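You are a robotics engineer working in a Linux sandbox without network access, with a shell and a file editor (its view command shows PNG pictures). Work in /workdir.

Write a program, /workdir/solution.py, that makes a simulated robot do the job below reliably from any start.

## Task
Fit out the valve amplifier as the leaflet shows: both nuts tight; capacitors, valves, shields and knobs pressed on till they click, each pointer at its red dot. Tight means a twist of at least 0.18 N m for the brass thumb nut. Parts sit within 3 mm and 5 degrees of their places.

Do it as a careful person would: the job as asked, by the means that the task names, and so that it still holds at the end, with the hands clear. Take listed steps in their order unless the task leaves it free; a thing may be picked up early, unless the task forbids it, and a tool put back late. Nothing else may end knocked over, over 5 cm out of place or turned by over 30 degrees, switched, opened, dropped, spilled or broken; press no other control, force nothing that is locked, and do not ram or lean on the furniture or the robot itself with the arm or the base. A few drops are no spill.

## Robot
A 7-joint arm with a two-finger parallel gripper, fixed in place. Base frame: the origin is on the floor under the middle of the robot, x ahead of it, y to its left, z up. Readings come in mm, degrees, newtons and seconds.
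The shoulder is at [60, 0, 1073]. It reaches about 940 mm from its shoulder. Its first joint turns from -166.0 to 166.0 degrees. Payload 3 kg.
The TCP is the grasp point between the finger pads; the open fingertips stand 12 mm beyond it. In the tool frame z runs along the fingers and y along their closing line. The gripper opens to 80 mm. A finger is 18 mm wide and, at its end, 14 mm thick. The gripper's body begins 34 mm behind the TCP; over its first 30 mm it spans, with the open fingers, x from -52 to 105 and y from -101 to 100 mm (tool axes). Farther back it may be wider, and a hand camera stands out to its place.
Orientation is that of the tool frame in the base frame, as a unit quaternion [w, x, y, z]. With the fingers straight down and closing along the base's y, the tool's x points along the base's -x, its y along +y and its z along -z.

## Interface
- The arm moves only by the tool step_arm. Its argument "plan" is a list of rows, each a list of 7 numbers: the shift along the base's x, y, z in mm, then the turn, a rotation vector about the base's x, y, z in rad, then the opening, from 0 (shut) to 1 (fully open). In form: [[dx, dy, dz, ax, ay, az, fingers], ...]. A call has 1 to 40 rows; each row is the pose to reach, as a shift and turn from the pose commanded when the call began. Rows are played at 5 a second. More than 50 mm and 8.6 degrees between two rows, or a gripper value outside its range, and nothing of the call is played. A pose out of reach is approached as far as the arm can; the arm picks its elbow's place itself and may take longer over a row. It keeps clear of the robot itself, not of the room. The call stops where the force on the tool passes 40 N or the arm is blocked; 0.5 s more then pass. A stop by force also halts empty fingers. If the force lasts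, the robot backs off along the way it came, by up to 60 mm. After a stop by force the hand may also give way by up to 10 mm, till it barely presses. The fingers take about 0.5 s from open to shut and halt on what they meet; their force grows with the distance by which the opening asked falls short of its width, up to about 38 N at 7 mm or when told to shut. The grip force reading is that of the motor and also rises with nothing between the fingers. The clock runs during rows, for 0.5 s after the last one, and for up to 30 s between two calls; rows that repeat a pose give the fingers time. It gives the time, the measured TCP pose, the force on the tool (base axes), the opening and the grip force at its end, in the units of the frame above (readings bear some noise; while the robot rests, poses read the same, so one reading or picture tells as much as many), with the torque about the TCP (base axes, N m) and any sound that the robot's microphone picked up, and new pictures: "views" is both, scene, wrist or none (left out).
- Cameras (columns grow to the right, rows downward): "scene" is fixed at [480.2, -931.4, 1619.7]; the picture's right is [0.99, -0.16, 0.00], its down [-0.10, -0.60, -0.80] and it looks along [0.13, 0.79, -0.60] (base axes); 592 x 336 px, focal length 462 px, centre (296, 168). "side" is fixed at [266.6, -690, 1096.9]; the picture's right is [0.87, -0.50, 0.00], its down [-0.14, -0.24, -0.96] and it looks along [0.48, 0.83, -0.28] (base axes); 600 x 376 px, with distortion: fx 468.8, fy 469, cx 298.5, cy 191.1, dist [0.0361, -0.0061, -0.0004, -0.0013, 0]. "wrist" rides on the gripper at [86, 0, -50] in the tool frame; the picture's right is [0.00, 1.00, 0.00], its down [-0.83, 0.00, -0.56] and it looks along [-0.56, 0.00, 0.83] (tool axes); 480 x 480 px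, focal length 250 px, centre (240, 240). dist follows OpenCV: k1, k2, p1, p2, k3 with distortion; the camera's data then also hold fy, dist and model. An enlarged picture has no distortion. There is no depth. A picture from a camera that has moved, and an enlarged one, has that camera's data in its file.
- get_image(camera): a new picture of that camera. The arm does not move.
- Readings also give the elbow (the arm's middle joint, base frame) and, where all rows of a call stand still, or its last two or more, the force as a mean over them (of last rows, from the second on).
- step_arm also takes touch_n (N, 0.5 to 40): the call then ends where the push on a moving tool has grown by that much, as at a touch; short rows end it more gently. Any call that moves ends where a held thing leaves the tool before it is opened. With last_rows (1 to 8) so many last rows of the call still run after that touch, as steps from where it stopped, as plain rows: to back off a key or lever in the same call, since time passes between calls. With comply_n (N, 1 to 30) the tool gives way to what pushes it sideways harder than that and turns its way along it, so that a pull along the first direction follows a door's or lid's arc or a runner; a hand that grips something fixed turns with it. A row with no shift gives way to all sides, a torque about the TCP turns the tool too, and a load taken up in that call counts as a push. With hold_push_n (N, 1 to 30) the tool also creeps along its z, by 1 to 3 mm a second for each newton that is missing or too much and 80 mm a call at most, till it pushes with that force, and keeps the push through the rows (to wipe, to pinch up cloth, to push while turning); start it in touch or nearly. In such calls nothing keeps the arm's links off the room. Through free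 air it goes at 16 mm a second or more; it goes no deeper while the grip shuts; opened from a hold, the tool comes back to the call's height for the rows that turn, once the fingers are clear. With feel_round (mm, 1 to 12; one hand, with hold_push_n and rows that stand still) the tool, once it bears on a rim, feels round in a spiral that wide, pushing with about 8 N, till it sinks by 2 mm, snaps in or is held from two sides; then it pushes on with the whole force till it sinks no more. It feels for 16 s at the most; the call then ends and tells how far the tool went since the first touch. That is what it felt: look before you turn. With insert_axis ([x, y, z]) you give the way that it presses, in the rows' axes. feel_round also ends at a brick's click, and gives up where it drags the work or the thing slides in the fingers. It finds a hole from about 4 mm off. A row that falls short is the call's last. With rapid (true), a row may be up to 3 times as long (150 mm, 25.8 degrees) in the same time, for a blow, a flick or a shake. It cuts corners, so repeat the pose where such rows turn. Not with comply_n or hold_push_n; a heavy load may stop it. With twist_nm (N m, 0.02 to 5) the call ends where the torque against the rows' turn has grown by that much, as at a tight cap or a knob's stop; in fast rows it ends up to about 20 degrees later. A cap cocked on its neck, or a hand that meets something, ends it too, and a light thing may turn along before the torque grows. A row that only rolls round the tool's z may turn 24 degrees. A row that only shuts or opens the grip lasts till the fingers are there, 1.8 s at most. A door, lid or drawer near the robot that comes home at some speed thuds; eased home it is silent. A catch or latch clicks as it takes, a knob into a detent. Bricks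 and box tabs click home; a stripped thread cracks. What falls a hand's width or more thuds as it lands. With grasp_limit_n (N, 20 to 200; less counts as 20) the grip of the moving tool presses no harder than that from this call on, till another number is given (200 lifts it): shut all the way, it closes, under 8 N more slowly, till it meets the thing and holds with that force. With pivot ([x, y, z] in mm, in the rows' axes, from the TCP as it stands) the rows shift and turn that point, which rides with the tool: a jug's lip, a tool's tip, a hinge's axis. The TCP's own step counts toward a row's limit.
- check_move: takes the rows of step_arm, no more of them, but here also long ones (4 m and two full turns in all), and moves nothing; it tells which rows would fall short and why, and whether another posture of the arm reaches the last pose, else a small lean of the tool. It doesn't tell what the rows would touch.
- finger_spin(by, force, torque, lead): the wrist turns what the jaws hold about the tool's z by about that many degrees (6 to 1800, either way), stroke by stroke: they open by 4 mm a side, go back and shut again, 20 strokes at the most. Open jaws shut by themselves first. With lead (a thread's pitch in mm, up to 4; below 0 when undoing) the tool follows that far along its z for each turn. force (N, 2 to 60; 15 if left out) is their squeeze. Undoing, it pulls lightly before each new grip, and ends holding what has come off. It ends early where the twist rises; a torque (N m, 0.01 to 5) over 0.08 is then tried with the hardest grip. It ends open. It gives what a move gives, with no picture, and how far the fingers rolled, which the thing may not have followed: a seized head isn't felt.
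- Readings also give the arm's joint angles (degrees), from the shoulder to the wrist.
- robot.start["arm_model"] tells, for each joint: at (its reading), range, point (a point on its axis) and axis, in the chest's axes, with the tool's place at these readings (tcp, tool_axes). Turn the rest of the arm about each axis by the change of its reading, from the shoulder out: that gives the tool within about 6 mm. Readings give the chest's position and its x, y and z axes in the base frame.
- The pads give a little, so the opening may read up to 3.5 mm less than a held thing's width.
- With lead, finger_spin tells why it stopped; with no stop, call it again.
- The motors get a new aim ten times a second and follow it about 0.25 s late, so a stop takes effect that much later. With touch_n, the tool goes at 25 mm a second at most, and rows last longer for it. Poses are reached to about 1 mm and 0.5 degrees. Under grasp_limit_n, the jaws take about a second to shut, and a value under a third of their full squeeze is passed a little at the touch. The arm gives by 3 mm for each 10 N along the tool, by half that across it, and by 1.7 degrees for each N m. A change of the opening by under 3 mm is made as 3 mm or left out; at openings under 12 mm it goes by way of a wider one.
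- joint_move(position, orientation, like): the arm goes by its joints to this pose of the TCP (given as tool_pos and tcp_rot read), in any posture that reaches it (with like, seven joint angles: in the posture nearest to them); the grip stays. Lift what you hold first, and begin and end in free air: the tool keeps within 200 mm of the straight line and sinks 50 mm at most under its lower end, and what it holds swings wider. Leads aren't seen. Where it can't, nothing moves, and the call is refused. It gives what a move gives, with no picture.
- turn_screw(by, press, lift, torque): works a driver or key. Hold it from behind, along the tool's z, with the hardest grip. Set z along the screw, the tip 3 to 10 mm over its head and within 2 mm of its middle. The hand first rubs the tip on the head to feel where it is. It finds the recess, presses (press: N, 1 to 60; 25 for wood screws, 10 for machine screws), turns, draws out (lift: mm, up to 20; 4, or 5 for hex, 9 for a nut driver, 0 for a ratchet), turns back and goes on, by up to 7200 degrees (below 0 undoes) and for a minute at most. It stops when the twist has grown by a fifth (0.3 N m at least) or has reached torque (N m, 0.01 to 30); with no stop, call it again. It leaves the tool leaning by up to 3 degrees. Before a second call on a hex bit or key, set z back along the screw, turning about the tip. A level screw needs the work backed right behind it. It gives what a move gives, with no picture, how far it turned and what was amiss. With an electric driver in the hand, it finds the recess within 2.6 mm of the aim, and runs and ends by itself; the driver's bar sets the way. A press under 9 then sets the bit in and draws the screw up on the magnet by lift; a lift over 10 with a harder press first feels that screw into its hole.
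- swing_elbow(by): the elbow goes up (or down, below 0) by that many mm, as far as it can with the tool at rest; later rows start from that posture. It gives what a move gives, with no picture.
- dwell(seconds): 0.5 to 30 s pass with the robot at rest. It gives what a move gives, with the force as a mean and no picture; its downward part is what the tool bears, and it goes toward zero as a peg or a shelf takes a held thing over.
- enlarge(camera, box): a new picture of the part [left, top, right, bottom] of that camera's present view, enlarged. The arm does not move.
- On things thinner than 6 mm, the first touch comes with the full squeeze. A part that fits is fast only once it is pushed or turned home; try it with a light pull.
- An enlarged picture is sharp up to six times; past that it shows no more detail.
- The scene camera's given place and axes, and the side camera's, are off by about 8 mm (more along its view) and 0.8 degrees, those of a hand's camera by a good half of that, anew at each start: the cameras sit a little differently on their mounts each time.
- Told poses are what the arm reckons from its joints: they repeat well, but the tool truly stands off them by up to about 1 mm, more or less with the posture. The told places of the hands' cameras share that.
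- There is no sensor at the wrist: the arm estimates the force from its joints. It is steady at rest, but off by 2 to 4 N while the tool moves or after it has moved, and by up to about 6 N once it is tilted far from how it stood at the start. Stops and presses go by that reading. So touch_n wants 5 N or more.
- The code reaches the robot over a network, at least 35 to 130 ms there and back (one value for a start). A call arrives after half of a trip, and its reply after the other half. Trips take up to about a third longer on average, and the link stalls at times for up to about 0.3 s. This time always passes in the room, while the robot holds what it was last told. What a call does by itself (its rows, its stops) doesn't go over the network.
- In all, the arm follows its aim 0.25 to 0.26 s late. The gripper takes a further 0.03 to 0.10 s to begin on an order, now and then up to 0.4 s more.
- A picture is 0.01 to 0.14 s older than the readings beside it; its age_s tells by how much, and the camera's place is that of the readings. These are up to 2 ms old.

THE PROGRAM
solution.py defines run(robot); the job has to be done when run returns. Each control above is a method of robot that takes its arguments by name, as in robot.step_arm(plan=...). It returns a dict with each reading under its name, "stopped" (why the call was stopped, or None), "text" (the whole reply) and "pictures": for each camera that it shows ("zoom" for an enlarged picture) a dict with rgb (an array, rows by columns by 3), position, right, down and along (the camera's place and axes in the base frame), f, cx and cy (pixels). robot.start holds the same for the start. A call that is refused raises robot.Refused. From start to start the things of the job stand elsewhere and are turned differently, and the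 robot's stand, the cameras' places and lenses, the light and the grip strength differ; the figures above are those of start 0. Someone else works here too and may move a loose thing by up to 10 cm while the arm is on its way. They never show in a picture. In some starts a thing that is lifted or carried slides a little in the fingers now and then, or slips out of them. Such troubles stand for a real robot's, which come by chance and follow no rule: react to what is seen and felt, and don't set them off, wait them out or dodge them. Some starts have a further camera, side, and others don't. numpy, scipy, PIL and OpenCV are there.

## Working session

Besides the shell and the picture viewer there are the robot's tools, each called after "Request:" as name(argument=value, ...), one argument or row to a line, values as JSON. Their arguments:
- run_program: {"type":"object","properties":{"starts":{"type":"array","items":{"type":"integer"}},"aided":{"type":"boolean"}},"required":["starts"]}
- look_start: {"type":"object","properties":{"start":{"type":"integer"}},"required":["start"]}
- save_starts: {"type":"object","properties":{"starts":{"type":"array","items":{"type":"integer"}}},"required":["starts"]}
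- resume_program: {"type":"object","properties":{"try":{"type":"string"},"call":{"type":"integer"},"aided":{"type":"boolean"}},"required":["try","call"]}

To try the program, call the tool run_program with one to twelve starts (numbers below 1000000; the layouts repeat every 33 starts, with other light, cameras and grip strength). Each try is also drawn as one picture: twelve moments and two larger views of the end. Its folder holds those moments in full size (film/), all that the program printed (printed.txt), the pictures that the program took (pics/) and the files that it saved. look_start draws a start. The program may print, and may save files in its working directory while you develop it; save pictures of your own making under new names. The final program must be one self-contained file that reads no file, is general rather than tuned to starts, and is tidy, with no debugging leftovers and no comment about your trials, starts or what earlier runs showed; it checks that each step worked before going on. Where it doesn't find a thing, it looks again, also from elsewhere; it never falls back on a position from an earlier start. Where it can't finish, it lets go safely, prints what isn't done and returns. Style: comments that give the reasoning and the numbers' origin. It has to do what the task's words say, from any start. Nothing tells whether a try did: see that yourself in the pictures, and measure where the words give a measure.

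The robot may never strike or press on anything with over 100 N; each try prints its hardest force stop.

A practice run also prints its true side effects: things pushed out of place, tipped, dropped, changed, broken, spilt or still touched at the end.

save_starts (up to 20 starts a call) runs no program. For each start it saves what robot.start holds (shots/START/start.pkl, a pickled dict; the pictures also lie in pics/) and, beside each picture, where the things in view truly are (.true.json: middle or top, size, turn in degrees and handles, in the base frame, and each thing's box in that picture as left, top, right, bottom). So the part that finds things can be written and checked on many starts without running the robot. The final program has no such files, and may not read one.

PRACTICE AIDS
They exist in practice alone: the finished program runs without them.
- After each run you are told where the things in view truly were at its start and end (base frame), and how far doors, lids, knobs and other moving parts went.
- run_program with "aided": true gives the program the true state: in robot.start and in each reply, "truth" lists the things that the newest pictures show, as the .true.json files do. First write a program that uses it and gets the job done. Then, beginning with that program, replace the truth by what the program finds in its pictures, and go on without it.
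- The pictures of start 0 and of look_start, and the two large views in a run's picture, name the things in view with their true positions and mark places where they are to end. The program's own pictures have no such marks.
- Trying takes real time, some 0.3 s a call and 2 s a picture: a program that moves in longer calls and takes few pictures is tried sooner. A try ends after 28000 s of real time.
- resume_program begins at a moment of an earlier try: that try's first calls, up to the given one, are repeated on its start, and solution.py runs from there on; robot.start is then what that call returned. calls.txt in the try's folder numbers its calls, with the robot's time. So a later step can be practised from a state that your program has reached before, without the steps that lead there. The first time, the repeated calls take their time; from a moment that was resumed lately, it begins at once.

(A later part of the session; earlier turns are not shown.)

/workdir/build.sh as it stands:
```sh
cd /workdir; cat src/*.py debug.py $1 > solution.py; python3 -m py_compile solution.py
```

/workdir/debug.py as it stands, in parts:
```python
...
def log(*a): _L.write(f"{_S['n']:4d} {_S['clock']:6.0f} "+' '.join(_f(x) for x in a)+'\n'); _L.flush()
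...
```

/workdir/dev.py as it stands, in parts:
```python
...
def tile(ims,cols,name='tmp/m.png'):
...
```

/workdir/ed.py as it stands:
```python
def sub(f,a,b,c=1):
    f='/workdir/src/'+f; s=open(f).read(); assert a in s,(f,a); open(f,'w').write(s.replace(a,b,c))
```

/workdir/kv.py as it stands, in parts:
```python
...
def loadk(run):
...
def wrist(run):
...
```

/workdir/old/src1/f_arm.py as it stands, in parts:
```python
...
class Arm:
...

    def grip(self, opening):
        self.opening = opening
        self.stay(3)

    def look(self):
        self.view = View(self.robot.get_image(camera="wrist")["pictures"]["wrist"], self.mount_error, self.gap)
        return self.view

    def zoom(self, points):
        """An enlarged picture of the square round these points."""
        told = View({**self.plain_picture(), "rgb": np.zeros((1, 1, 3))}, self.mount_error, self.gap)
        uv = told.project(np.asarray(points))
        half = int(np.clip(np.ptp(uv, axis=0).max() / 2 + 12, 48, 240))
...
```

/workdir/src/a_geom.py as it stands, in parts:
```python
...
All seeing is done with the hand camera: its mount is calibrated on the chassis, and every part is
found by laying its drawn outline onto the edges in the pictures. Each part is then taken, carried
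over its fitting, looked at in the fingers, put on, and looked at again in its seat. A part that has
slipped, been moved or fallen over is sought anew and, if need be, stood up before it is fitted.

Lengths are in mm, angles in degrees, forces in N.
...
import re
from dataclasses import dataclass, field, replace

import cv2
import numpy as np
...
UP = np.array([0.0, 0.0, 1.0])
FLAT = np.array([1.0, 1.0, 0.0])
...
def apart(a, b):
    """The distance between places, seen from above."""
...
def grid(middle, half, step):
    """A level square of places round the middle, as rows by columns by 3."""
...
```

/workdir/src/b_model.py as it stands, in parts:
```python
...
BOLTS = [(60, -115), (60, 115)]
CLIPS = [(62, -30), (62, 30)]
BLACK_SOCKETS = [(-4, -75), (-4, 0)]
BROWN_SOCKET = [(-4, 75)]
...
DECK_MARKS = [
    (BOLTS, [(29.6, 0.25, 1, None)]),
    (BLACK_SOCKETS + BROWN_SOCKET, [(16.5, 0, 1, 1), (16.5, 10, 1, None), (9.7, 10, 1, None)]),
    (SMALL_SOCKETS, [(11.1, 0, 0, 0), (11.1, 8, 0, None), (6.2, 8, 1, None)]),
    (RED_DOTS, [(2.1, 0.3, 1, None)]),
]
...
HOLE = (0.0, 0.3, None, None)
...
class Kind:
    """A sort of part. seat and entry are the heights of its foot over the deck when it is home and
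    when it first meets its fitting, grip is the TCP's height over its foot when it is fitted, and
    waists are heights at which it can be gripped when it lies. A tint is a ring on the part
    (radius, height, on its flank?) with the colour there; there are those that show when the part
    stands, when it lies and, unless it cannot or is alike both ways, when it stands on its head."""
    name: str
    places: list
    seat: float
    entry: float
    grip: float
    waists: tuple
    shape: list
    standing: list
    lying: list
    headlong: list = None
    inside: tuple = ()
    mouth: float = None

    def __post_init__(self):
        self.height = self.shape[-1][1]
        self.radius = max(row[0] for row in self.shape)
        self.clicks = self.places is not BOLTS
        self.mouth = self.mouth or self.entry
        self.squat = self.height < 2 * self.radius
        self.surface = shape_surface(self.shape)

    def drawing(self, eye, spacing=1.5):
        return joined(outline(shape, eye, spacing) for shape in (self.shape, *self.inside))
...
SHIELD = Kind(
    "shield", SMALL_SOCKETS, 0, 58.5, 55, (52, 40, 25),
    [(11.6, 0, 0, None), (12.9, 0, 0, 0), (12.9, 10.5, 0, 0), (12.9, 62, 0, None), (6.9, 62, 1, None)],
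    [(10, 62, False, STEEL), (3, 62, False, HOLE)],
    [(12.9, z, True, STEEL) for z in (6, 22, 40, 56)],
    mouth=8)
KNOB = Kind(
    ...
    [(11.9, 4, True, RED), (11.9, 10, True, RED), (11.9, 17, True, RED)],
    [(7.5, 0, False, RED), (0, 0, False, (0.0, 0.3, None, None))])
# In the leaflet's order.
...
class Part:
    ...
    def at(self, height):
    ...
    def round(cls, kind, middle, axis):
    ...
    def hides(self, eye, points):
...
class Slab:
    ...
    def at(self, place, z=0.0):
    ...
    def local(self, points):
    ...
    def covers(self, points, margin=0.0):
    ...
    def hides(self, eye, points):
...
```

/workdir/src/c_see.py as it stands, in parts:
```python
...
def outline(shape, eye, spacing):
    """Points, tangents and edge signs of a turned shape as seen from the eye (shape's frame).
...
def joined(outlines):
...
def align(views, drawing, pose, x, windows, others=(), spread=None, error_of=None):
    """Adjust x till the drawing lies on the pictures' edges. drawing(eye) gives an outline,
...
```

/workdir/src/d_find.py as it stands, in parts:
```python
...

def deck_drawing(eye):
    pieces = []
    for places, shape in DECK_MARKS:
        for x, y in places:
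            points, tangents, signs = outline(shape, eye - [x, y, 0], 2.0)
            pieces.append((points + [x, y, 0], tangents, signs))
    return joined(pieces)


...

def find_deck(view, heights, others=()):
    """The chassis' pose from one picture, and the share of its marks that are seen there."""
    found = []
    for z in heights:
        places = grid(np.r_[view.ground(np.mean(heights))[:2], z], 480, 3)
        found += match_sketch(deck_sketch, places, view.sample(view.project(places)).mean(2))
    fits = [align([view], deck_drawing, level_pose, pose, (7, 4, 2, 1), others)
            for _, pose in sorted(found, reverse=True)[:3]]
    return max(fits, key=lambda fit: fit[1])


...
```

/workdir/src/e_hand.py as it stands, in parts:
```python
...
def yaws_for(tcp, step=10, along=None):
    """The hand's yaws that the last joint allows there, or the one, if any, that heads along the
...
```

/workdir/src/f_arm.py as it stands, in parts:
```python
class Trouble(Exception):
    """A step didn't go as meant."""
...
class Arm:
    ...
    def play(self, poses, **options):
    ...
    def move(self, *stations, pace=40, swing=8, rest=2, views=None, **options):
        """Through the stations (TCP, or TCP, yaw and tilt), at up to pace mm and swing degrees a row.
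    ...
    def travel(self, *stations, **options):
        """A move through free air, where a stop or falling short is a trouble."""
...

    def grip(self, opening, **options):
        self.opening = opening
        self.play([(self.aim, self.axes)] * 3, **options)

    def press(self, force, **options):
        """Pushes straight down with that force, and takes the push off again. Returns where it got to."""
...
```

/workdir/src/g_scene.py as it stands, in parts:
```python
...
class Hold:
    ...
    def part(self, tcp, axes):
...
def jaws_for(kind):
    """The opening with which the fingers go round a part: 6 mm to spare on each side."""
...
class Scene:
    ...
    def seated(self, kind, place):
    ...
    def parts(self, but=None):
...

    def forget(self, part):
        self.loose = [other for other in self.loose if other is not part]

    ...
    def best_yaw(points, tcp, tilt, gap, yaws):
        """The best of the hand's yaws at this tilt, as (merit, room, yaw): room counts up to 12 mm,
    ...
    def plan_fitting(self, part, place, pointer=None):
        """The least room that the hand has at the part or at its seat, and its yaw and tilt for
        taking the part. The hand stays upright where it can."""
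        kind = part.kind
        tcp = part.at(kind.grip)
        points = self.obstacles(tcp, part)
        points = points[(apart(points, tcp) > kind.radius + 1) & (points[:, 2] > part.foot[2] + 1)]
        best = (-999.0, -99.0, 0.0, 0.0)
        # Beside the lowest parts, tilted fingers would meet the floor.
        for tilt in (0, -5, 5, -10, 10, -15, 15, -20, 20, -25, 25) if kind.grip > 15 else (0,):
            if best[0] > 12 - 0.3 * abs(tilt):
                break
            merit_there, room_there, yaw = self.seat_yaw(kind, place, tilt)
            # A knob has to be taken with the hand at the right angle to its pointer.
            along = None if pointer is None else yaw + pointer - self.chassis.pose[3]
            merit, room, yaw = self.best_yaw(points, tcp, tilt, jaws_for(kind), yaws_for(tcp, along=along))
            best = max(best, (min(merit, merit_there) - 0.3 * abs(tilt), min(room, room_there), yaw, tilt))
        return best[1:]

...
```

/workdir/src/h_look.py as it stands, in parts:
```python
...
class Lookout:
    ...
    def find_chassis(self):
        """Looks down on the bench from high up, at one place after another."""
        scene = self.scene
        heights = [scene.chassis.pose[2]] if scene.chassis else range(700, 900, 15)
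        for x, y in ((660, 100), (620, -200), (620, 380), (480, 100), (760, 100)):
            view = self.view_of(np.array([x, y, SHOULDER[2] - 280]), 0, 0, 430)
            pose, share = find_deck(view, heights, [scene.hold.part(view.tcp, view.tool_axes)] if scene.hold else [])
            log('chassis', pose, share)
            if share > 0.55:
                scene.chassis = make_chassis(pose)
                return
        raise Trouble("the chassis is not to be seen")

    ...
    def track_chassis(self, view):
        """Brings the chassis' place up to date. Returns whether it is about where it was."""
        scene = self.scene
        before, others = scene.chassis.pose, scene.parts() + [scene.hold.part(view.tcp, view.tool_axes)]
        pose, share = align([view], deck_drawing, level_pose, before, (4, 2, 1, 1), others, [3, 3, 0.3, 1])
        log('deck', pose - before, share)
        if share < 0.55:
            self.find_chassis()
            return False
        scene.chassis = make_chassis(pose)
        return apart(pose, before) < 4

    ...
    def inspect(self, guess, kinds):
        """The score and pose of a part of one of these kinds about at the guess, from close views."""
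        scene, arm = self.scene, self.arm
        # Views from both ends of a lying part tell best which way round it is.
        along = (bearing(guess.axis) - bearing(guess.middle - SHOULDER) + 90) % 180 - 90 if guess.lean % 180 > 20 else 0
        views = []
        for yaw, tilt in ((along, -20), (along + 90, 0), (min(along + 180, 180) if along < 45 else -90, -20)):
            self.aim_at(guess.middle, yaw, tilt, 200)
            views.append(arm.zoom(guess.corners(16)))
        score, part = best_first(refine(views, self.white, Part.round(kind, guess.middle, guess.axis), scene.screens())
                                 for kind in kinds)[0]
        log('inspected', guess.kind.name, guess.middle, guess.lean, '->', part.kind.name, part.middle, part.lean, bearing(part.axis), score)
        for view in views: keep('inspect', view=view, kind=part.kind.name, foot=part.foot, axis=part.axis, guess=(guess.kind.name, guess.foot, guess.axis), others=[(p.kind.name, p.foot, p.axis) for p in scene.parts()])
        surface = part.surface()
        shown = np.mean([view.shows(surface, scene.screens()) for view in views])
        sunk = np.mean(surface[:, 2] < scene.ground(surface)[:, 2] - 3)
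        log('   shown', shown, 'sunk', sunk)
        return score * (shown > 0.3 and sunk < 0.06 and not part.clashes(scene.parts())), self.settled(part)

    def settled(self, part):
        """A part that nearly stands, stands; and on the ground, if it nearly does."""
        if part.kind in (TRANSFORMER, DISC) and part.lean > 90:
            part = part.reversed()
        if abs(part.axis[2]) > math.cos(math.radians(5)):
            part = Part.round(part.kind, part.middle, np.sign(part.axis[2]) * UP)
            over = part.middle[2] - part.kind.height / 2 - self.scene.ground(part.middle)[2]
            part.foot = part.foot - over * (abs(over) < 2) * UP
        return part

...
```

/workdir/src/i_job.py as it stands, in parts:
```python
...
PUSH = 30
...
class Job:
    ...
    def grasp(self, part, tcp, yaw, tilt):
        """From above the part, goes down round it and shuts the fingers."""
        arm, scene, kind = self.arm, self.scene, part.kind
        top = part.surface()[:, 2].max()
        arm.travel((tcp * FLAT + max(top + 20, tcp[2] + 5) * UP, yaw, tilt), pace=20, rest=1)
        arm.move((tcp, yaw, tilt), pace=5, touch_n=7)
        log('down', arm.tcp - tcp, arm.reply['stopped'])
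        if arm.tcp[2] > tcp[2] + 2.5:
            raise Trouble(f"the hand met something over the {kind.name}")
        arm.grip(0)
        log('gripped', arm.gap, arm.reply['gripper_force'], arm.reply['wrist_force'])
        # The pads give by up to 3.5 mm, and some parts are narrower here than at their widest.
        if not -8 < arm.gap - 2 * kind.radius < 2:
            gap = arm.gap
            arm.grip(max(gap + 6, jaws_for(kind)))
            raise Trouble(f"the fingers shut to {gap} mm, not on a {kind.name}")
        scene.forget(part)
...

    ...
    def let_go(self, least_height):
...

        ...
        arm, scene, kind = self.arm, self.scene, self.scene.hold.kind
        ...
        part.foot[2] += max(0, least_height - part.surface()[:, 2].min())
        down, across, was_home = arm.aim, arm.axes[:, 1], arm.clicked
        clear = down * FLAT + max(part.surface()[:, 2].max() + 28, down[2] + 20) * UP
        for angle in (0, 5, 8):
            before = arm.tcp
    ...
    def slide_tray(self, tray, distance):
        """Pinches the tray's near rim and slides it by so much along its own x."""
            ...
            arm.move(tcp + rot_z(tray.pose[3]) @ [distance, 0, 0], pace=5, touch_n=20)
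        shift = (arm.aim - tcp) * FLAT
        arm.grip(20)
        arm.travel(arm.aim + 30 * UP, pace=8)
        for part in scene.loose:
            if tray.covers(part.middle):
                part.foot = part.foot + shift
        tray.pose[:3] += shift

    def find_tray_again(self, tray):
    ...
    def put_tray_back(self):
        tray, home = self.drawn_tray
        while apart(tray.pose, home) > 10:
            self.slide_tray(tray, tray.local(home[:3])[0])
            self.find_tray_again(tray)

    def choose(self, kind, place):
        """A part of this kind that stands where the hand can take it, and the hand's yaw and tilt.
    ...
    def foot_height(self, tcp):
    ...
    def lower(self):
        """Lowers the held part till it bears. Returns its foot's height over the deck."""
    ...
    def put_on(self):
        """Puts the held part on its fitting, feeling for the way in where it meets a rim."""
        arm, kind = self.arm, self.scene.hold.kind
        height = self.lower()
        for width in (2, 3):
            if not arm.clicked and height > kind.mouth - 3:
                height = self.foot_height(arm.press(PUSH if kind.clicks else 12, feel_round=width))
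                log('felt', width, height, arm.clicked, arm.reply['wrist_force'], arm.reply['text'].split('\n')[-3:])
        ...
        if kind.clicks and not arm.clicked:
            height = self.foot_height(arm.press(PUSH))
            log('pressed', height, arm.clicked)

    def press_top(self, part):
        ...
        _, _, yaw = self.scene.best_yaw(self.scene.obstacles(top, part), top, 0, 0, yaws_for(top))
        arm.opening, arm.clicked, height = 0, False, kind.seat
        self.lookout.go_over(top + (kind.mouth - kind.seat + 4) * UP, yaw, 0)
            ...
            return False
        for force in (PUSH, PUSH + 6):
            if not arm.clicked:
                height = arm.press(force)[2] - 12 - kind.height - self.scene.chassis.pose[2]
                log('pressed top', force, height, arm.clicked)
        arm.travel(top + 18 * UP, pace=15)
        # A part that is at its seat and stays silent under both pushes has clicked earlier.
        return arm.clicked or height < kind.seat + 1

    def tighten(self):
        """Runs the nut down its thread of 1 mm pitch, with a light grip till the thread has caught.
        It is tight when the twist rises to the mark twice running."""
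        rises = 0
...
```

```bash
cd /workdir; python3 - <<'E'
exec(open('ed.py').read())
sub('b_model.py','CLIPS = [(62, -30), (62, 30)]','CLIPS = [(64, -30), (64, 30)]')
sub('b_model.py','''    (BLACK_SOCKETS + BROWN_SOCKET, [(16.5, 0, 1, 1)''','''    (CLIPS, [(15.2, 0, None, None), (15.2, 12, 0, None), (12.9, 12, 0, None)]),
    (BLACK_SOCKETS + BROWN_SOCKET, [(16.5, 0, 1, 1)''')
sub('b_model.py','''    mouth: float = None

''','''    mouth: float = None
    pinch: float = 0

''')
sub('b_model.py','''    """A sort of part. seat and entry are the heights of its foot over the deck when it is home and
    when it first meets its fitting, grip is the TCP's height over its foot when it is fitted, and
    waists are heights at which it can be gripped when it lies. A tint is a ring on the part
    (radius, height, on its flank?) with the colour there; there are those that show when the part
    stands, when it lies and, unless it cannot or is alike both ways, when it stands on its head."""''',
'''    """A sort of part.

    seat, entry and mouth are heights of its foot over the deck: at home, where it first meets its
    fitting, and at the last rim on which it can catch. grip is the TCP's height over its foot when
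    it is fitted, waists are heights at which it can be gripped when it lies. A thin wall can wedge
    between the studs of a pad that is shut hard on it; for such a part, pinch is an opening about
    1 mm under its width, which holds with 20 N. inside lists shapes that are seen through it.

    A tint is a ring on the part (radius, height, on its flank?) with the colour there. There are
    those that show when the part stands, when it lies and, unless it cannot or is alike both
    ways, when it stands on its head."""''')
sub('b_model.py','    mouth=8)','    mouth=8, pinch=24.8)')
sub('b_model.py','''(0, 0, False, (0.0, 0.3, None, None))])''','''(0, 0, False, HOLE)],
    pinch=21.9)''')
sub('d_find.py','''def deck_drawing(eye):
    pieces = []
    for places, shape in DECK_MARKS:
        for x, y in places:
            points, tangents, signs = outline(shape, eye - [x, y, 0], 2.0)
            pieces.append((points + [x, y, 0], tangents, signs))
    return joined(pieces)''','''def deck_drawing(eye, fitted=()):
    """The deck's marks, but for what the fitted parts hide."""
    pieces = []
    for places, shape in DECK_MARKS:
        for x, y in places:
            points, tangents, signs = outline(shape, eye - [x, y, 0], 2.0)
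            pieces.append((points + [x, y, 0], tangents, signs))
    points, tangents, signs = joined(pieces)
    seen = np.ones(len(points), bool)
    for kind, place in fitted:
        seen &= ~Part(kind, np.r_[place, kind.seat]).hides(eye, points)
    return points[seen], tangents[seen], signs[seen]''')
sub('d_find.py','def find_deck(view, heights, others=()):','def find_deck(view, heights, fitted=(), others=()):')
sub('d_find.py','''    fits = [align([view], deck_drawing, level_pose, pose, (7, 4, 2, 1), others)
            for _, pose in sorted(found, reverse=True)[:3]]
    return max(fits, key=lambda fit: fit[1])
''','''    fits = [align([view], partial(deck_drawing, fitted=fitted), level_pose, pose, (7, 4, 2, 1), others)
            for _, pose in sorted(found, reverse=True)[:3]]
    return max(fits, key=lambda fit: fit[1])


def follow_deck(view, pose, fitted, others):
    """The same for a chassis that has kept its pose, or has been pushed by up to a centimetre."""
    def fit(origin):
        return align([view], partial(deck_drawing, fitted=fitted), level_pose, [*origin, pose[3]],
                     (4, 2, 1, 1), others, [3, 3, 0.3, 1])

    fits = [fit(pose[:3])]
    if fits[0][1] < 0.8:
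        fits += map(fit, grid(pose[:3], 8, 4).reshape(-1, 3))
    return max(fits, key=lambda fit: fit[1])
''')
sub('a_geom.py','from dataclasses import dataclass, field, replace\n','from dataclasses import dataclass, field, replace\nfrom functools import partial\n')
sub('a_geom.py','''Each part is then taken, carried
over its fitting, looked at in the fingers, put on, and looked at again in its seat. A part that has
slipped, been moved or fallen over is sought anew and, if need be, stood up before it is fitted.''',
'''Each part is then taken, carried
over its fitting and put on by feel. It counts as fitted once its click is heard or, if it has none,
once it is seen in its seat. A part that has slipped, been moved or fallen over is sought anew and,
if need be, stood up before it is fitted.''')
sub('h_look.py','''find_deck(view, heights, [scene.hold.part(view.tcp, view.tool_axes)] if scene.hold else [])''','''find_deck(view, heights, scene.fitted, scene.in_hand(view))''')
sub('h_look.py','''        before, others = scene.chassis.pose, scene.parts() + [scene.hold.part(view.tcp, view.tool_axes)]
        pose, share = align([view], deck_drawing, level_pose, before, (4, 2, 1, 1), others, [3, 3, 0.3, 1])
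''','''        before = scene.chassis.pose
        pose, share = follow_deck(view, before, scene.fitted, scene.loose + scene.in_hand(view))
''')
sub('g_scene.py','''    def forget(self, part):''','''    def in_hand(self, view):
        return [self.hold.part(view.tcp, view.tool_axes)] if self.hold else []

    def forget(self, part):''')
sub('g_scene.py','''            merit, room, yaw = self.best_yaw(points, tcp, tilt, jaws_for(kind), yaws_for(tcp, along=along))
''','''            yaws = yaws_for(tcp, along=along)
            for tray in self.trays:
                # A shield has twelve sides and comes square to its tray; its corners are its firmest hold.
                if kind is SHIELD and tray.covers(tcp):
                    yaws = np.unique(tray.pose[3] + 30 * np.round((yaws - tray.pose[3]) / 30))
            merit, room, yaw = self.best_yaw(points, tcp, tilt, jaws_for(kind), yaws)
''')
sub('f_arm.py','''    def grip(self, opening, **options):
        self.opening = opening
        self.play([(self.aim, self.axes)] * 3, **options)
''','''    def grip(self, opening):
        """Asks again where a jolt has halted the fingers before they are there or press on a thing."""
        self.opening = opening
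        for _ in range(3):
            self.play([(self.aim, self.axes)] * 3)
            if abs(self.gap - opening) < 2 or self.squeezing:
                return

    @property
    def squeezing(self):
        return self.reply["gripper_force"] > 12
''')
sub('i_job.py','''        arm.grip(0)
        log('gripped',''','''        arm.grip(kind.pinch)
        if not arm.squeezing:
            arm.grip(0)
        log('gripped',''')
sub('i_job.py','''        arm, kind = self.arm, self.scene.hold.kind
        height = self.lower()
''','''        arm, kind = self.arm, self.scene.hold.kind
        height = self.lower()
        # Under the full push a pinched part would slide in the fingers.
        push = PUSH if kind.clicks and not kind.pinch else 14
''')
sub('i_job.py','arm.press(PUSH if kind.clicks else 12, feel_round=width)','arm.press(push, feel_round=width)')
sub('i_job.py','''            height = self.foot_height(arm.press(PUSH))
            log('pressed', height''','''            height = self.foot_height(arm.press(push))
            log('pressed', height''')
sub('i_job.py','''        for force in (PUSH, PUSH + 6):
            if not arm.clicked:
                height = arm.press(force)[2] - 12 - kind.height - self.scene.chassis.pose[2]
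                log('pressed top', force, height, arm.clicked)
        arm.travel(top + 18 * UP, pace=15)
        # A part that is at its seat and stays silent under both pushes has clicked earlier.
        return arm.clicked or height < kind.seat + 1
''','''        if not arm.clicked:
            over = arm.press(PUSH)[2] - top[2]
            log('pressed top', over, arm.clicked)
        if not arm.clicked:
            arm.move(arm.aim - 14 * UP, pace=2, touch_n=PUSH + 3)
            log('pressed harder', arm.tcp[2] - top[2], arm.reply['wrist_force'], arm.clicked)
        arm.travel(top + 18 * UP, pace=15)
        # A part that is at its seat and stays silent under both pushes has clicked earlier.
        return arm.clicked or over < 2.5
''')
sub('i_job.py','''arm.opening, arm.clicked, height = 0, False, kind.seat''','''arm.opening, arm.clicked = 0, False''')
sub('h_look.py','''            part.foot = part.foot - over * (abs(over) < 2) * UP''','''            part.foot = part.foot - over * (over < 2) * UP''')
sub('h_look.py','''        surface = part.surface()
        shown''','''        # On the deck a part's colours suffer from shade, but nothing else looks like it in its very seat.
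        if part.lean < 5 and any(np.linalg.norm(part.foot - scene.seated(part.kind, place).foot) < 2
                                 for place in part.kind.places):
            score *= 1.5
        surface = part.surface()
        shown''')
E
sed -n '/def let_go/,/raise Clinging/p' src/i_job.py | tail -12; grep -E "found|tray" runs/044_start51/log.txt | head -30 | cut -c1-90
```

```text
            if not arm.move(clear, pace=5, touch_n=7):
                arm.grip(self.held_gap - 8)
                if arm.gap < self.held_gap - 5:
                    arm.grip(jaws_for(kind))
                    scene.hold, self.doubt = None, part
                    return part
            log('CLINGS', arm.gap, arm.reply['wrist_force'], arm.tcp - down, arm.clicked)
            arm.grip(0)
            arm.move(down, pace=3, touch_n=7)
            if was_home and not arm.clicked:
                arm.press(PUSH)
        raise Clinging(f"the {kind.name} clings to the fingers")
   9     36 tray [708.84 427.3  745.03   1.53] 0.72
   9     36 found capacitor [803.51 502.55 745.11] 0.78
   9     36 found capacitor [808.26 358.4  745.21] 0.73
   9     36 found power valve [737.8  428.13 745.07] 0.57
   9     36 found power valve [740.3  356.27 745.03] 0.51
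   9     36 found rectifier [734.89 499.33 744.79] 0.62
   9     36 found shield [601.85 423.36 744.92] 0.94
   9     36 found shield [604.38 351.45 745.  ] 0.86
   9     36 found shield [599.3  495.37 744.91] 0.86
   9     36 found small valve [668.13 425.81 744.89] 0.64
   9     36 found small valve [665.8  495.86 745.28] 0.62
   9     36 found small valve [672.75 352.61 744.74] 0.60
  11     46 tray [ 680.9  -231.97  745.09   -1.25] 0.66
  11     46 found transformer [ 777.17 -282.18  744.37] 0.74
  11     46 found transformer [ 780.41 -178.    744.68] 0.74
  11     46 found clamp disc [ 696.78 -279.42  744.88] 0.94
  11     46 found clamp disc [ 699.96 -175.26  745.61] 0.94
  11     46 found thumb nut [ 635.57 -188.86  744.35] 0.92
  11     46 found thumb nut [ 633.18 -261.54  744.65] 0.92
  11     46 found knob [ 576.19 -295.47  744.89] 0.59
  11     46 found knob [ 580.82 -151.36  745.09] 0.58
  11     46 found knob [ 578.53 -223.43  745.17] 0.55
 118    604 tray [709.22 426.98 744.73   1.46] 0.69
 198    843 tray [651.75 424.64 745.02   1.56] 0.91
 569   1976 tray [651.32 424.44 744.93   1.36] 0.90
 577   2002 tray [708.54 425.7  744.83   1.23] 0.89
```

```bash
cd /workdir; python3 - <<'E'
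exec(open('ed.py').read())
sub('i_job.py','down, across, was_home = arm.aim, arm.axes[:, 1], arm.clicked','down, across = arm.aim, arm.axes[:, 1]')
sub('i_job.py','            if was_home and not arm.clicked:','            if kind.clicks and scene.chassis.covers(down) and not arm.clicked:')
sub('i_job.py','for angle in (0, 5, 8):','for angle in (0, 5, 8, 5, 8):')
sub('i_job.py','''        shift = (arm.aim - tcp) * FLAT
        arm.grip(20)
        arm.travel(arm.aim + 30 * UP, pace=8)
        for part in scene.loose:
            if tray.covers(part.middle):
                part.foot = part.foot + shift
        tray.pose[:3] += shift
''','''        load = [(part, tray.local(part.foot)) for part in scene.loose if tray.covers(part.middle)]
        tray.pose[:3] += (arm.aim - tcp) * FLAT
        try:
            arm.grip(20)
            arm.travel(arm.aim + 30 * UP, pace=8)
            self.find_tray_again(tray)
        finally:
            for part, (x, y, z) in load:
                part.foot = tray.at((x, y), z)
''')
sub('i_job.py','''            self.slide_tray(tray, tray.local(home[:3])[0])
            self.find_tray_again(tray)
''','''            self.slide_tray(tray, tray.local(home[:3])[0])
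''')
sub('i_job.py','''        while apart(tray.pose, home) > 10:
''','''        for _ in range(3):
            if apart(tray.pose, home) < 15:
                return
''')
sub('i_job.py','''            self.slide_tray(tray, tray.local(home[:3])[0])
''','''            self.slide_tray(tray, tray.local(home[:3])[0])
        if apart(tray.pose, home) > 40:
            raise Trouble("a tray is not back in its place")
''')
E
sed -n '/def put_tray_back/,/def choose/p' src/i_job.py; sh build.sh
```

```text
    def put_tray_back(self):
        tray, home = self.drawn_tray
        for _ in range(3):
            if apart(tray.pose, home) < 15:
                return
            self.slide_tray(tray, tray.local(home[:3])[0])
        if apart(tray.pose, home) > 40:
            raise Trouble("a tray is not back in its place")

    def choose(self, kind, place):
```

Request:
run_program(
  starts=[52,53,54,55,56,57],
)

```text
start 52: the program ran to its end; ended at 1158 s after 342 calls; force stops 1, the hardest at 45 N; side effects: none; picture: runs/050_start52/film.png
truly, at the start (base frame, mm): amplifier chassis middle [656.0, 63.0, 794.0], turned -92.0 degrees; ring transformer middle [743.0, -206.0, 763.0], turned -90.0 degrees; clamp disc middle [663.0, -205.0, 749.0], turned -90.0 degrees; ring transformer middle [743.0, -310.0, 763.0], turned -90.0 degrees; clamp disc middle [663.0, -309.0, 749.0], turned -90.0 degrees; small valve middle [616.0, 452.0, 773.0], turned -90.0 degrees; valve shield middle [548.0, 452.0, 776.0], turned -90.0 degrees; small valve middle [616.0, 380.0, 773.0], turned -90.0 degrees; valve shield middle [548.0, 380.0, 776.0], turned -90.0 degrees; small valve middle [616.0, 308.0, 773.0], turned -90.0 degrees; valve shield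 middle [548.0, 308.0, 776.0], turned -90.0 degrees; rectifier valve middle [684.0, 452.0, 791.0], turned -90.0 degrees; power valve middle [684.0, 380.0, 786.0], turned -90.0 degrees; power valve middle [684.0, 308.0, 786.0], turned -90.0 degrees; can capacitor middle [752.0, 452.0, 770.0], turned -90.0 degrees; can capacitor middle [752.0, 308.0, 770.0], turned -90.0 degrees
truly, at the end (base frame, mm): amplifier chassis middle [656.0, 63.0, 794.0], turned -92.0 degrees; ring transformer middle [714.0, -53.0, 810.0], turned -68.0 degrees; clamp disc middle [713.0, -54.0, 832.0], turned -137.0 degrees; ring transformer middle [720.0, 177.0, 810.0], turned -40.0 degrees; clamp disc middle [720.0, 177.0, 832.0], turned -24.0 degrees; small valve middle [594.0, 190.0, 822.0], turned -170.0 degrees; valve shield middle [593.0, 190.0, 823.0], turned -36.0 degrees; small valve middle [592.0, 137.0, 822.0], turned -173.0 degrees; valve shield middle [592.0, 137.0, 823.0], turned -161.0 degrees; small valve middle [590.0, 84.0, 822.0], turned -101.0 degrees; valve shield middle [590.0, 84.0, 823.0], turned -117.0 degrees; rectifier valve middle [654.0, 138.0, 840.0], turned -114.0 degrees; power valve middle [653.0, 64.0, 835.0], turned -117.0 degrees; power valve middle [650.0, -12.0, 835.0], turned -118.0 degrees; can capacitor middle [721.0, 92.0, 817.0], turned -76.0 degrees; can capacitor middle [719.0, 32.0, 817.0], turned -101.0 degrees
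The amplifier is fitted out.

start 53: the program ran to its end; ended at 1066 s after 221 calls; force stops 0; side effects: none; picture: runs/050_start53/film.png
truly, at the start (base frame, mm): amplifier chassis middle [678.0, 68.0, 794.0], turned -94.0 degrees; ring transformer middle [736.0, -228.0, 763.0], turned -97.0 degrees; clamp disc middle [657.0, -218.0, 749.0], turned -97.0 degrees; ring transformer middle [722.0, -331.0, 763.0], turned -97.0 degrees; clamp disc middle [643.0, -321.0, 749.0], turned -97.0 degrees; small valve middle [616.0, 452.0, 773.0], turned -90.0 degrees; valve shield middle [548.0, 452.0, 776.0], turned -90.0 degrees; small valve middle [616.0, 380.0, 773.0], turned -90.0 degrees; valve shield middle [548.0, 380.0, 776.0], turned -90.0 degrees; small valve middle [616.0, 308.0, 773.0], turned -90.0 degrees; valve shield middle [548.0, 308.0, 776.0], turned -90.0 degrees; rectifier valve middle [684.0, 452.0, 791.0], turned -90.0 degrees; power valve middle [684.0, 380.0, 786.0], turned -90.0 degrees; power valve middle [684.0, 308.0, 786.0], turned -90.0 degrees; can capacitor middle [752.0, 452.0, 770.0], turned -90.0 degrees; can capacitor middle [752.0, 308.0, 770.0], turned -90.0 degrees
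truly, at the end (base frame, mm): amplifier chassis middle [677.0, 68.0, 794.0], turned -94.0 degrees; ring transformer middle [729.0, -51.0, 810.0], turned -64.0 degrees; clamp disc middle [729.0, -50.0, 832.0], turned -72.0 degrees; ring transformer middle [746.0, 178.0, 810.0], turned -46.0 degrees; clamp disc middle [747.0, 178.0, 832.0], turned -44.0 degrees; small valve middle [616.0, 452.0, 773.0], turned -90.0 degrees; valve shield middle [548.0, 452.0, 776.0], turned -90.0 degrees; small valve middle [616.0, 380.0, 773.0], turned -90.0 degrees; valve shield middle [548.0, 380.0, 776.0], turned -90.0 degrees; small valve middle [616.0, 308.0, 773.0], turned -90.0 degrees; valve shield middle [548.0, 308.0, 776.0], turned -90.0 degrees; rectifier valve middle [684.0, 452.0, 791.0], turned -90.0 degrees; power valve middle [684.0, 380.0, 786.0], turned -90.0 degrees; power valve middle [684.0, 308.0, 786.0], turned -90.0 degrees; can capacitor middle [744.0, 94.0, 817.0], turned -87.0 degrees; can capacitor middle [740.0, 34.0, 818.0], turned -113.0 degrees
Given up: dev budget.
Not fitted: power valve, power valve, rectifier, small valve, small valve, small valve, shield, shield, shield, knob, knob, knob.

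start 54: the program ran to its end; ended at 1170 s after 340 calls; force stops 0; side effects: none; picture: runs/050_start54/film.png
truly, at the start (base frame, mm): amplifier chassis middle [572.0, 101.0, 794.0], turned -93.0 degrees; ring transformer middle [648.0, -158.0, 763.0], turned -90.0 degrees; clamp disc middle [568.0, -158.0, 749.0], turned -90.0 degrees; ring transformer middle [648.0, -262.0, 763.0], turned -90.0 degrees; clamp disc middle [568.0, -262.0, 749.0], turned -90.0 degrees; small valve middle [517.0, 497.0, 773.0], turned -89.0 degrees; valve shield middle [449.0, 496.0, 776.0], turned -89.0 degrees; small valve middle [519.0, 425.0, 773.0], turned -89.0 degrees; valve shield middle [451.0, 424.0, 776.0], turned -89.0 degrees; small valve middle [520.0, 353.0, 773.0], turned -89.0 degrees; valve shield middle [452.0, 352.0, 776.0], turned -89.0 degrees; rectifier valve middle [585.0, 499.0, 791.0], turned -89.0 degrees; power valve middle [587.0, 427.0, 786.0], turned -89.0 degrees; power valve middle [588.0, 355.0, 786.0], turned -89.0 degrees; can capacitor middle [653.0, 500.0, 770.0], turned -89.0 degrees; can capacitor middle [656.0, 356.0, 770.0], turned -89.0 degrees
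truly, at the end (base frame, mm): amplifier chassis middle [571.0, 102.0, 794.0], turned -93.0 degrees; ring transformer middle [625.0, -15.0, 810.0], turned -56.0 degrees; clamp disc middle [625.0, -16.0, 832.0], turned -145.0 degrees; ring transformer middle [637.0, 213.0, 810.0], turned -36.0 degrees; clamp disc middle [637.0, 213.0, 832.0], turned -32.0 degrees; small valve middle [511.0, 230.0, 822.0], turned -40.0 degrees; valve shield middle [511.0, 230.0, 823.0], turned -68.0 degrees; small valve middle [508.0, 177.0, 822.0], turned -179.0 degrees; valve shield middle [509.0, 177.0, 823.0], turned 166.0 degrees; small valve middle [506.0, 124.0, 822.0], turned -141.0 degrees; valve shield middle [506.0, 124.0, 823.0], turned -120.0 degrees; rectifier valve middle [571.0, 177.0, 840.0], turned -113.0 degrees; power valve middle [567.0, 102.0, 834.0], turned -119.0 degrees; power valve middle [563.0, 27.0, 835.0], turned -122.0 degrees; can capacitor middle [637.0, 129.0, 817.0], turned -96.0 degrees; can capacitor middle [633.0, 69.0, 817.0], turned -92.0 degrees
The amplifier is fitted out.

start 55: the program ran to its end; ended at 1378 s after 393 calls; force stops 0; side effects: none; picture: runs/050_start55/film.png
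truly, at the start (base frame, mm): amplifier chassis middle [558.0, 107.0, 794.0], turned -92.0 degrees; ring transformer middle [626.0, -181.0, 763.0], turned -96.0 degrees; clamp disc middle [547.0, -173.0, 749.0], turned -96.0 degrees; ring transformer middle [615.0, -285.0, 763.0], turned -96.0 degrees; clamp disc middle [536.0, -276.0, 749.0], turned -96.0 degrees; small valve middle [516.0, 502.0, 773.0], turned -90.0 degrees; valve shield middle [448.0, 502.0, 776.0], turned -90.0 degrees; small valve middle [516.0, 430.0, 773.0], turned -90.0 degrees; valve shield middle [448.0, 430.0, 776.0], turned -90.0 degrees; small valve middle [516.0, 358.0, 773.0], turned -90.0 degrees; valve shield middle [448.0, 358.0, 776.0], turned -90.0 degrees; rectifier valve middle [584.0, 502.0, 791.0], turned -90.0 degrees; power valve middle [584.0, 430.0, 786.0], turned -90.0 degrees; power valve middle [584.0, 358.0, 786.0], turned -90.0 degrees; can capacitor middle [652.0, 502.0, 770.0], turned -90.0 degrees; can capacitor middle [652.0, 358.0, 770.0], turned -90.0 degrees
truly, at the end (base frame, mm): amplifier chassis middle [558.0, 108.0, 794.0], turned -92.0 degrees; ring transformer middle [614.0, -10.0, 810.0], turned -59.0 degrees; clamp disc middle [614.0, -9.0, 832.0], turned -57.0 degrees; ring transformer middle [623.0, 221.0, 810.0], turned -38.0 degrees; clamp disc middle [623.0, 221.0, 832.0], turned -35.0 degrees; small valve middle [497.0, 235.0, 822.0], turned -41.0 degrees; valve shield middle [497.0, 235.0, 823.0], turned -66.0 degrees; small valve middle [495.0, 182.0, 822.0], turned -179.0 degrees; valve shield middle [495.0, 182.0, 823.0], turned 168.0 degrees; small valve middle [493.0, 129.0, 822.0], turned -106.0 degrees; valve shield middle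 [493.0, 129.0, 823.0], turned -118.0 degrees; rectifier valve middle [557.0, 184.0, 840.0], turned -113.0 degrees; power valve middle [554.0, 108.0, 835.0], turned -118.0 degrees; power valve middle [551.0, 33.0, 834.0], turned -124.0 degrees; can capacitor middle [624.0, 135.0, 817.0], turned -96.0 degrees; can capacitor middle [622.0, 75.0, 818.0], turned -93.0 degrees
Trouble: the hand met something over the knob.
Given up: dev budget.
Not fitted: knob.

start 56: the program ran to its end; ended at 1274 s after 369 calls; force stops 0; side effects: none; picture: runs/050_start56/film.png
truly, at the start (base frame, mm): amplifier chassis middle [682.0, 167.0, 794.0], turned -88.0 degrees; ring transformer middle [756.0, -104.0, 763.0], turned -90.0 degrees; clamp disc middle [676.0, -103.0, 749.0], turned -90.0 degrees; ring transformer middle [756.0, -208.0, 763.0], turned -90.0 degrees; clamp disc middle [676.0, -207.0, 749.0], turned -90.0 degrees; small valve middle [616.0, 552.0, 773.0], turned -90.0 degrees; valve shield middle [548.0, 552.0, 776.0], turned -90.0 degrees; small valve middle [616.0, 480.0, 773.0], turned -90.0 degrees; valve shield middle [548.0, 480.0, 776.0], turned -90.0 degrees; small valve middle [616.0, 408.0, 773.0], turned -90.0 degrees; valve shield middle [548.0, 408.0, 776.0], turned -90.0 degrees; rectifier valve middle [684.0, 552.0, 791.0], turned -90.0 degrees; power valve middle [684.0, 480.0, 786.0], turned -90.0 degrees; power valve middle [684.0, 408.0, 786.0], turned -90.0 degrees; can capacitor middle [752.0, 552.0, 770.0], turned -90.0 degrees; can capacitor middle [752.0, 408.0, 770.0], turned -90.0 degrees
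truly, at the end (base frame, mm): amplifier chassis middle [681.0, 167.0, 794.0], turned -88.0 degrees; ring transformer middle [743.0, 54.0, 810.0], turned -57.0 degrees; clamp disc middle [745.0, 54.0, 832.0], turned -36.0 degrees; ring transformer middle [738.0, 284.0, 810.0], turned -41.0 degrees; clamp disc middle [738.0, 285.0, 832.0], turned -39.0 degrees; small valve middle [610.0, 289.0, 822.0], turned -40.0 degrees; valve shield middle [611.0, 290.0, 823.0], turned -57.0 degrees; small valve middle [613.0, 237.0, 822.0], turned -180.0 degrees; valve shield middle [612.0, 237.0, 823.0], turned 170.0 degrees; small valve middle [614.0, 184.0, 822.0], turned -90.0 degrees; valve shield middle [614.0, 184.0, 823.0], turned -116.0 degrees; rectifier valve middle [674.0, 242.0, 839.0], turned -111.0 degrees; power valve middle [677.0, 167.0, 835.0], turned -114.0 degrees; power valve middle [679.0, 92.0, 834.0], turned -120.0 degrees; can capacitor middle [744.0, 199.0, 817.0], turned -75.0 degrees; can capacitor middle [746.0, 139.0, 818.0], turned 141.0 degrees
The amplifier is fitted out.

start 57: the program ran to its end; ended at 1358 s after 383 calls; force stops 2, the hardest at 40 N; side effects: none; picture: runs/050_start57/film.png
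truly, at the start (base frame, mm): amplifier chassis middle [628.0, 148.0, 794.0], turned -89.0 degrees; ring transformer middle [685.0, -106.0, 763.0], turned -89.0 degrees; clamp disc middle [605.0, -108.0, 749.0], turned -89.0 degrees; ring transformer middle [688.0, -210.0, 763.0], turned -89.0 degrees; clamp disc middle [608.0, -212.0, 749.0], turned -89.0 degrees; small valve middle [560.0, 540.0, 773.0], turned -87.0 degrees; valve shield middle [492.0, 537.0, 776.0], turned -87.0 degrees; small valve middle [563.0, 468.0, 773.0], turned -87.0 degrees; valve shield middle [496.0, 465.0, 776.0], turned -87.0 degrees; small valve middle [567.0, 397.0, 773.0], turned -87.0 degrees; valve shield middle [499.0, 393.0, 776.0], turned -87.0 degrees; rectifier valve middle [628.0, 543.0, 791.0], turned -87.0 degrees; power valve middle [631.0, 471.0, 786.0], turned -87.0 degrees; power valve middle [635.0, 400.0, 786.0], turned -87.0 degrees; can capacitor middle [696.0, 546.0, 770.0], turned -87.0 degrees; can capacitor middle [703.0, 403.0, 770.0], turned -87.0 degrees
truly, at the end (base frame, mm): amplifier chassis middle [627.0, 148.0, 794.0], turned -89.0 degrees; ring transformer middle [689.0, 34.0, 810.0], turned -56.0 degrees; clamp disc middle [689.0, 34.0, 832.0], turned -145.0 degrees; ring transformer middle [687.0, 264.0, 810.0], turned -37.0 degrees; clamp disc middle [686.0, 264.0, 832.0], turned -32.0 degrees; small valve middle [560.0, 273.0, 822.0], turned -37.0 degrees; valve shield middle [560.0, 273.0, 823.0], turned -54.0 degrees; small valve middle [560.0, 220.0, 822.0], turned -146.0 degrees; valve shield middle [560.0, 220.0, 823.0], turned -160.0 degrees; small valve middle [561.0, 166.0, 822.0], turned -134.0 degrees; valve shield middle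 [561.0, 167.0, 823.0], turned -116.0 degrees; rectifier valve middle [622.0, 223.0, 840.0], turned -109.0 degrees; power valve middle [623.0, 148.0, 834.0], turned -115.0 degrees; power valve middle [624.0, 73.0, 834.0], turned -116.0 degrees; can capacitor middle [691.0, 179.0, 817.0], turned -72.0 degrees; can capacitor middle [692.0, 119.0, 818.0], turned -88.0 degrees
Trouble: the clamp disc is not where it was.
Trouble: the hand met something over the knob.
Trouble: the hand met something over the knob.
Trouble: the hand met something over the knob.
Trouble: the hand met something over the knob.
Given up: the hand met something over the knob.
Not fitted: knob, knob, knob.
```

```bash
cd /workdir; grep -E "found|tray|chassis|calib" runs/050_start53/log.txt | head -24 | cut -c1-110; awk '/DONE capacitor \(64, 30/{f=1} f' runs/050_start53/log.txt | cut -c1-170 | grep -v known | head -50
```

```text
   1      2 chassis [678.79  72.5  797.5   -4.41] 0.65
   7     26 calibrated [-4.21 -2.37  6.78  0.36  0.09 -0.09] [677.17  68.57 791.48  -4.19] 0.83
   9     35 tray [656.59 381.25 744.55   0.29] 0.70
   9     35 found capacitor [751.37 308.86 745.73] 0.53
   9     35 found capacitor [751.37 453.19 745.  ] 0.47
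   9     35 found power valve [683.76 308.72 743.87] 0.39
   9     35 found rectifier [682.67 452.21 744.31] 0.56
   9     35 found shield [547.15 308.83 745.04] 0.77
   9     35 found shield [547.05 380.44 745.21] 0.74
   9     35 found shield [547.08 452.36 745.4 ] 0.72
   9     35 found small valve [685.42 386.13 745.  ] 0.56
   9     35 found small valve [613.54 380.73 744.4 ] 0.44
   9     35 found small valve [613.45 452.35 744.45] 0.40
  11     46 tray [ 631.33 -266.39  744.84   -7.43] 0.87
  11     46 found transformer [ 722.92 -331.48  743.34] 0.57
  11     46 found transformer [ 735.85 -227.27  744.83] 0.52
  11     46 found clamp disc [ 642.67 -320.32  745.01] 0.66
  11     46 found clamp disc [ 656.19 -216.96  745.76] 0.58
  11     46 found thumb nut [ 590.21 -224.14  743.54] 0.86
  11     46 found thumb nut [ 580.72 -296.26  743.77] 0.79
  11     46 found knob [ 529.96 -253.28  744.65] 0.56
  11     46 found knob [ 539.24 -181.68  744.99] 0.54
  11     46 found knob [ 520.74 -324.76  744.07] 0.54
 136    657 tray [649.56 381.08 744.97   0.08] 0.88
 133    644 DONE capacitor (64, 30)
 133    644 SURVEY [689.76 388.59 791.58]
 136    657 tray [649.56 381.08 744.97   0.08] 0.88
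 136    657 candidates power valve [(0.13, [573.0, 220.0, 781.0], 0), (0.12, [781.0, 219.0, 781.0], 0), (0.12, [652.0, 252.0, 758.0], 91), (0.1, [689.0, 376.0, 786.0], 0)
 142    677 inspected power valve [573.37 220.33 780.55] 0.00 -> power valve [585.32 227.71 773.7 ] 31.86 -149.37 0.15
 142    677    shown 0.49 sunk 0.40
 148    700 inspected power valve [781.27 219.43 781.11] 0.00 -> power valve [772.51 206.9  788.97] 31.28 9.82 0.15
 148    700    shown 0.37 sunk 0.56
 148    700 SURVEY [689.76 388.59 791.58]
 151    723 tray [649.61 381.06 744.93   0.06] 0.88
 151    723 candidates power valve [(0.1, [573.0, 220.0, 781.0], 0), (0.09, [628.0, 304.0, 787.0], 0), (0.09, [689.0, 375.0, 786.0], 0)]
 151    723 SURVEY [783.61 301.46 791.58]
 154    744 tray [649.81 380.97 744.89   0.08] 0.77
 154    744 candidates power valve [(0.15, [635.0, 251.0, 754.0], 92), (0.13, [951.0, 213.0, 780.0], 0), (0.12, [956.0, 299.0, 781.0], 0), (0.11, [787.0, 207.0, 781.0], 0
 160    764 inspected power valve [635.36 251.08 753.54] 91.85 -> power valve [649.25 253.05 747.89] 90.67 0.90 0.18
 160    764    shown 0.60 sunk 0.42
 160    764 SURVEY [564.21 317.61 791.58]
 163    787 tray [649.23 380.5  745.13   0.15] 0.87
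 163    787 candidates power valve [(0.19, [421.0, 233.0, 758.0], 89), (0.17, [680.0, 377.0, 786.0], 0), (0.17, [436.0, 258.0, 746.0], 91), (0.15, [561.0, 162.0, 781.0], 
 169    810 inspected power valve [679.61 377.08 786.41] 0.00 -> power valve [683.5  380.91 780.17] 0.88 33.83 0.35
 169    810    shown 0.66 sunk 0.08
 175    833 inspected power valve [561.32 162.07 780.91] 0.00 -> power valve [568.57 160.09 786.86] 19.65 79.99 0.09
 175    833    shown 0.87 sunk 0.03
 181    856 inspected power valve [559.35 198.51 780.93] 0.00 -> power valve [572.22 214.08 777.78] 25.23 -89.82 0.13
 181    856    shown 0.85 sunk 0.02
 181    856 SURVEY [801.24 540.81 791.58]
 184    880 candidates power valve []
 184    880 SURVEY [581.83 556.97 791.58]
 187    898 candidates power valve [(0.17, [439.0, 413.0, 752.0], 96), (0.15, [413.0, 385.0, 754.0], 87), (0.11, [441.0, 541.0, 753.0], 97), (0.1, [438.0, 540.0, 781.0], 
 187    898 SURVEY [676.24  68.72 791.58]
 190    919 candidates power valve [(0.16, [759.0, -92.0, 781.0], 0), (0.11, [730.0, -32.0, 869.0], 0), (0.1, [565.0, 97.0, 781.0], 0), (0.1, [541.0, 50.0, 781.0], 0), (0
 196    938 inspected power valve [758.59 -91.55 780.94] 0.00 -> power valve [745.81 -76.06 776.61] 28.17 -44.83 0.14
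 196    938    shown 0.24 sunk 0.72
 196    938 SURVEY [765.99  62.11 791.58]
 199    961 candidates power valve [(0.07, [661.0, -3.0, 833.0], 0), (0.06, [673.0, 53.0, 833.0], 0), (0.05, [695.0, -90.0, 833.0], 0), (0.04, [715.0, -79.0, 833.0], 0)]
 199    961 SURVEY [546.59  78.26 791.58]
 202    980 candidates power valve [(0.16, [383.0, 150.0, 752.0], 89), (0.15, [436.0, 65.0, 753.0], 88), (0.14, [568.0, 194.0, 754.0], 91), (0.14, [421.0, 106.0, 780.0], 
 208   1004 inspected power valve [568.17 193.97 753.6 ] 90.99 -> power valve [566.74 189.65 751.97] 86.14 -95.05 0.15
 208   1004    shown 0.89 sunk 0.03
 214   1030 inspected power valve [559.69  79.67 753.24] 91.37 -> power valve [562.14  88.01 760.35] 66.58 87.34 0.12
 214   1030    shown 0.87 sunk 0.05
 220   1050 inspected power valve [552.18  35.28 780.93] 0.00 -> power valve [551.6   30.84 776.16] 148.24 -164.09 0.11
 220   1050    shown 0.93 sunk 0.01
```

```bash
cd /workdir; for s in 55 57; do echo == $s; grep -B12 -A10 -m1 "met something over the knob" runs/050_start$s/log.txt | grep -v relaxed | sed 's/stopped in row.*got/touch/' | cut -c1-170; done
```

```text
== 55
 336   1129 lowered 5.43 [1.5, -0.6, 0.8] touch False
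 339   1134 pressed 5.13 False
 340   1135 opened 0.00 -1.13 0
 344   1140 seat knob [-0.16 -0.2   1.14] 0.94 0.86
 349   1152 pressed top 0.53 True
 351   1154 seat knob [-0.08  0.09  0.3 ] 0.97 0.23
 351   1154 pointer off -7.65
 353   1157 down [-0.48 -0.5  12.53] touch
 353   1157 TROUBLE the hand met something over the knob
 353   1157 SURVEY [490.96  77.48 807.41]
 356   1170 candidates knob [(0.47, [490.0, 78.0, 805.0], 0), (0.1, [472.0, -23.0, 803.0], 84)]
 362   1189 inspected knob [490.96  77.48 807.41] 0.17 -> knob [490.61  77.08 805.28] 0.11 110.60 0.28
 362   1189    shown 0.99 sunk 0.00
 362   1189 SURVEY [427.8  114.08 791.98]
 365   1213 candidates knob [(0.46, [491.0, 77.0, 805.0], 0), (0.05, [493.0, -36.0, 803.0], 85)]
 365   1213 SURVEY [557.7  109.21 791.98]
 368   1232 candidates knob [(0.51, [490.0, 77.0, 805.0], 0), (0.0, [485.0, -61.0, 752.0], 90)]
 368   1232 SURVEY [647.64 105.84 791.98]
 371   1252 candidates knob [(0.35, [490.0, 77.0, 805.0], 0), (0.12, [498.0, -8.0, 804.0], 91), (0.05, [481.0, -35.0, 805.0], 98)]
== 57
 302   1124 lowered 4.49 [-1.0, 0.6, 2.3] touch False
 305   1129 pressed 4.29 False
 306   1130 opened 0.00 1.54 0
 310   1136 seat knob [0.36 0.31 1.76] 0.93 0.41
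 315   1148 pressed top 0.59 True
 317   1150 seat knob [0.21 0.09 0.82] 0.97 0.30
 317   1150 pointer off -6.46
 319   1152 down [ 0.41 -0.45 12.69] touch
 319   1152 TROUBLE the hand met something over the knob
 319   1152 SURVEY [563.66  16.13 806.04]
 322   1166 known knob [ 486.66 -163.16  744.38] 0.76 0.68 0.72
 322   1166 candidates knob [(0.47, [564.0, 16.0, 804.0], 0), (0.11, [487.0, -148.0, 757.0], 99)]
 328   1185 inspected knob [563.66  16.13 806.04] 0.11 -> knob [563.41  16.27 805.01] 0.37 10.82 0.33
 328   1185    shown 1.00 sunk 0.00
 330   1201 seat knob [ 0.37 -0.03  0.62] 0.96 0.33
 335   1212 pressed top 0.78 False
 336   1215 pressed harder 0.58 [-1.9, 3.1, 4.5] False
```

```bash
cd /workdir; cat > tmp/s53.py <<'E'
exec(open('/workdir/kv.py').read())
V,deck=wrist('050_start53'); K=loadk('050_start53')
ims=[V[7].rgb.astype(np.uint8),V[8].rgb.astype(np.uint8),V[1].rgb.astype(np.uint8)]
ims+=[cv2.resize(k['view'].rgb.astype(np.uint8),(480,480)) for k in K if k['tag']=='inspect' and k['n']==169]
tile(ims,3)
E
python3 tmp/s53.py
```

```text
(no output)
```

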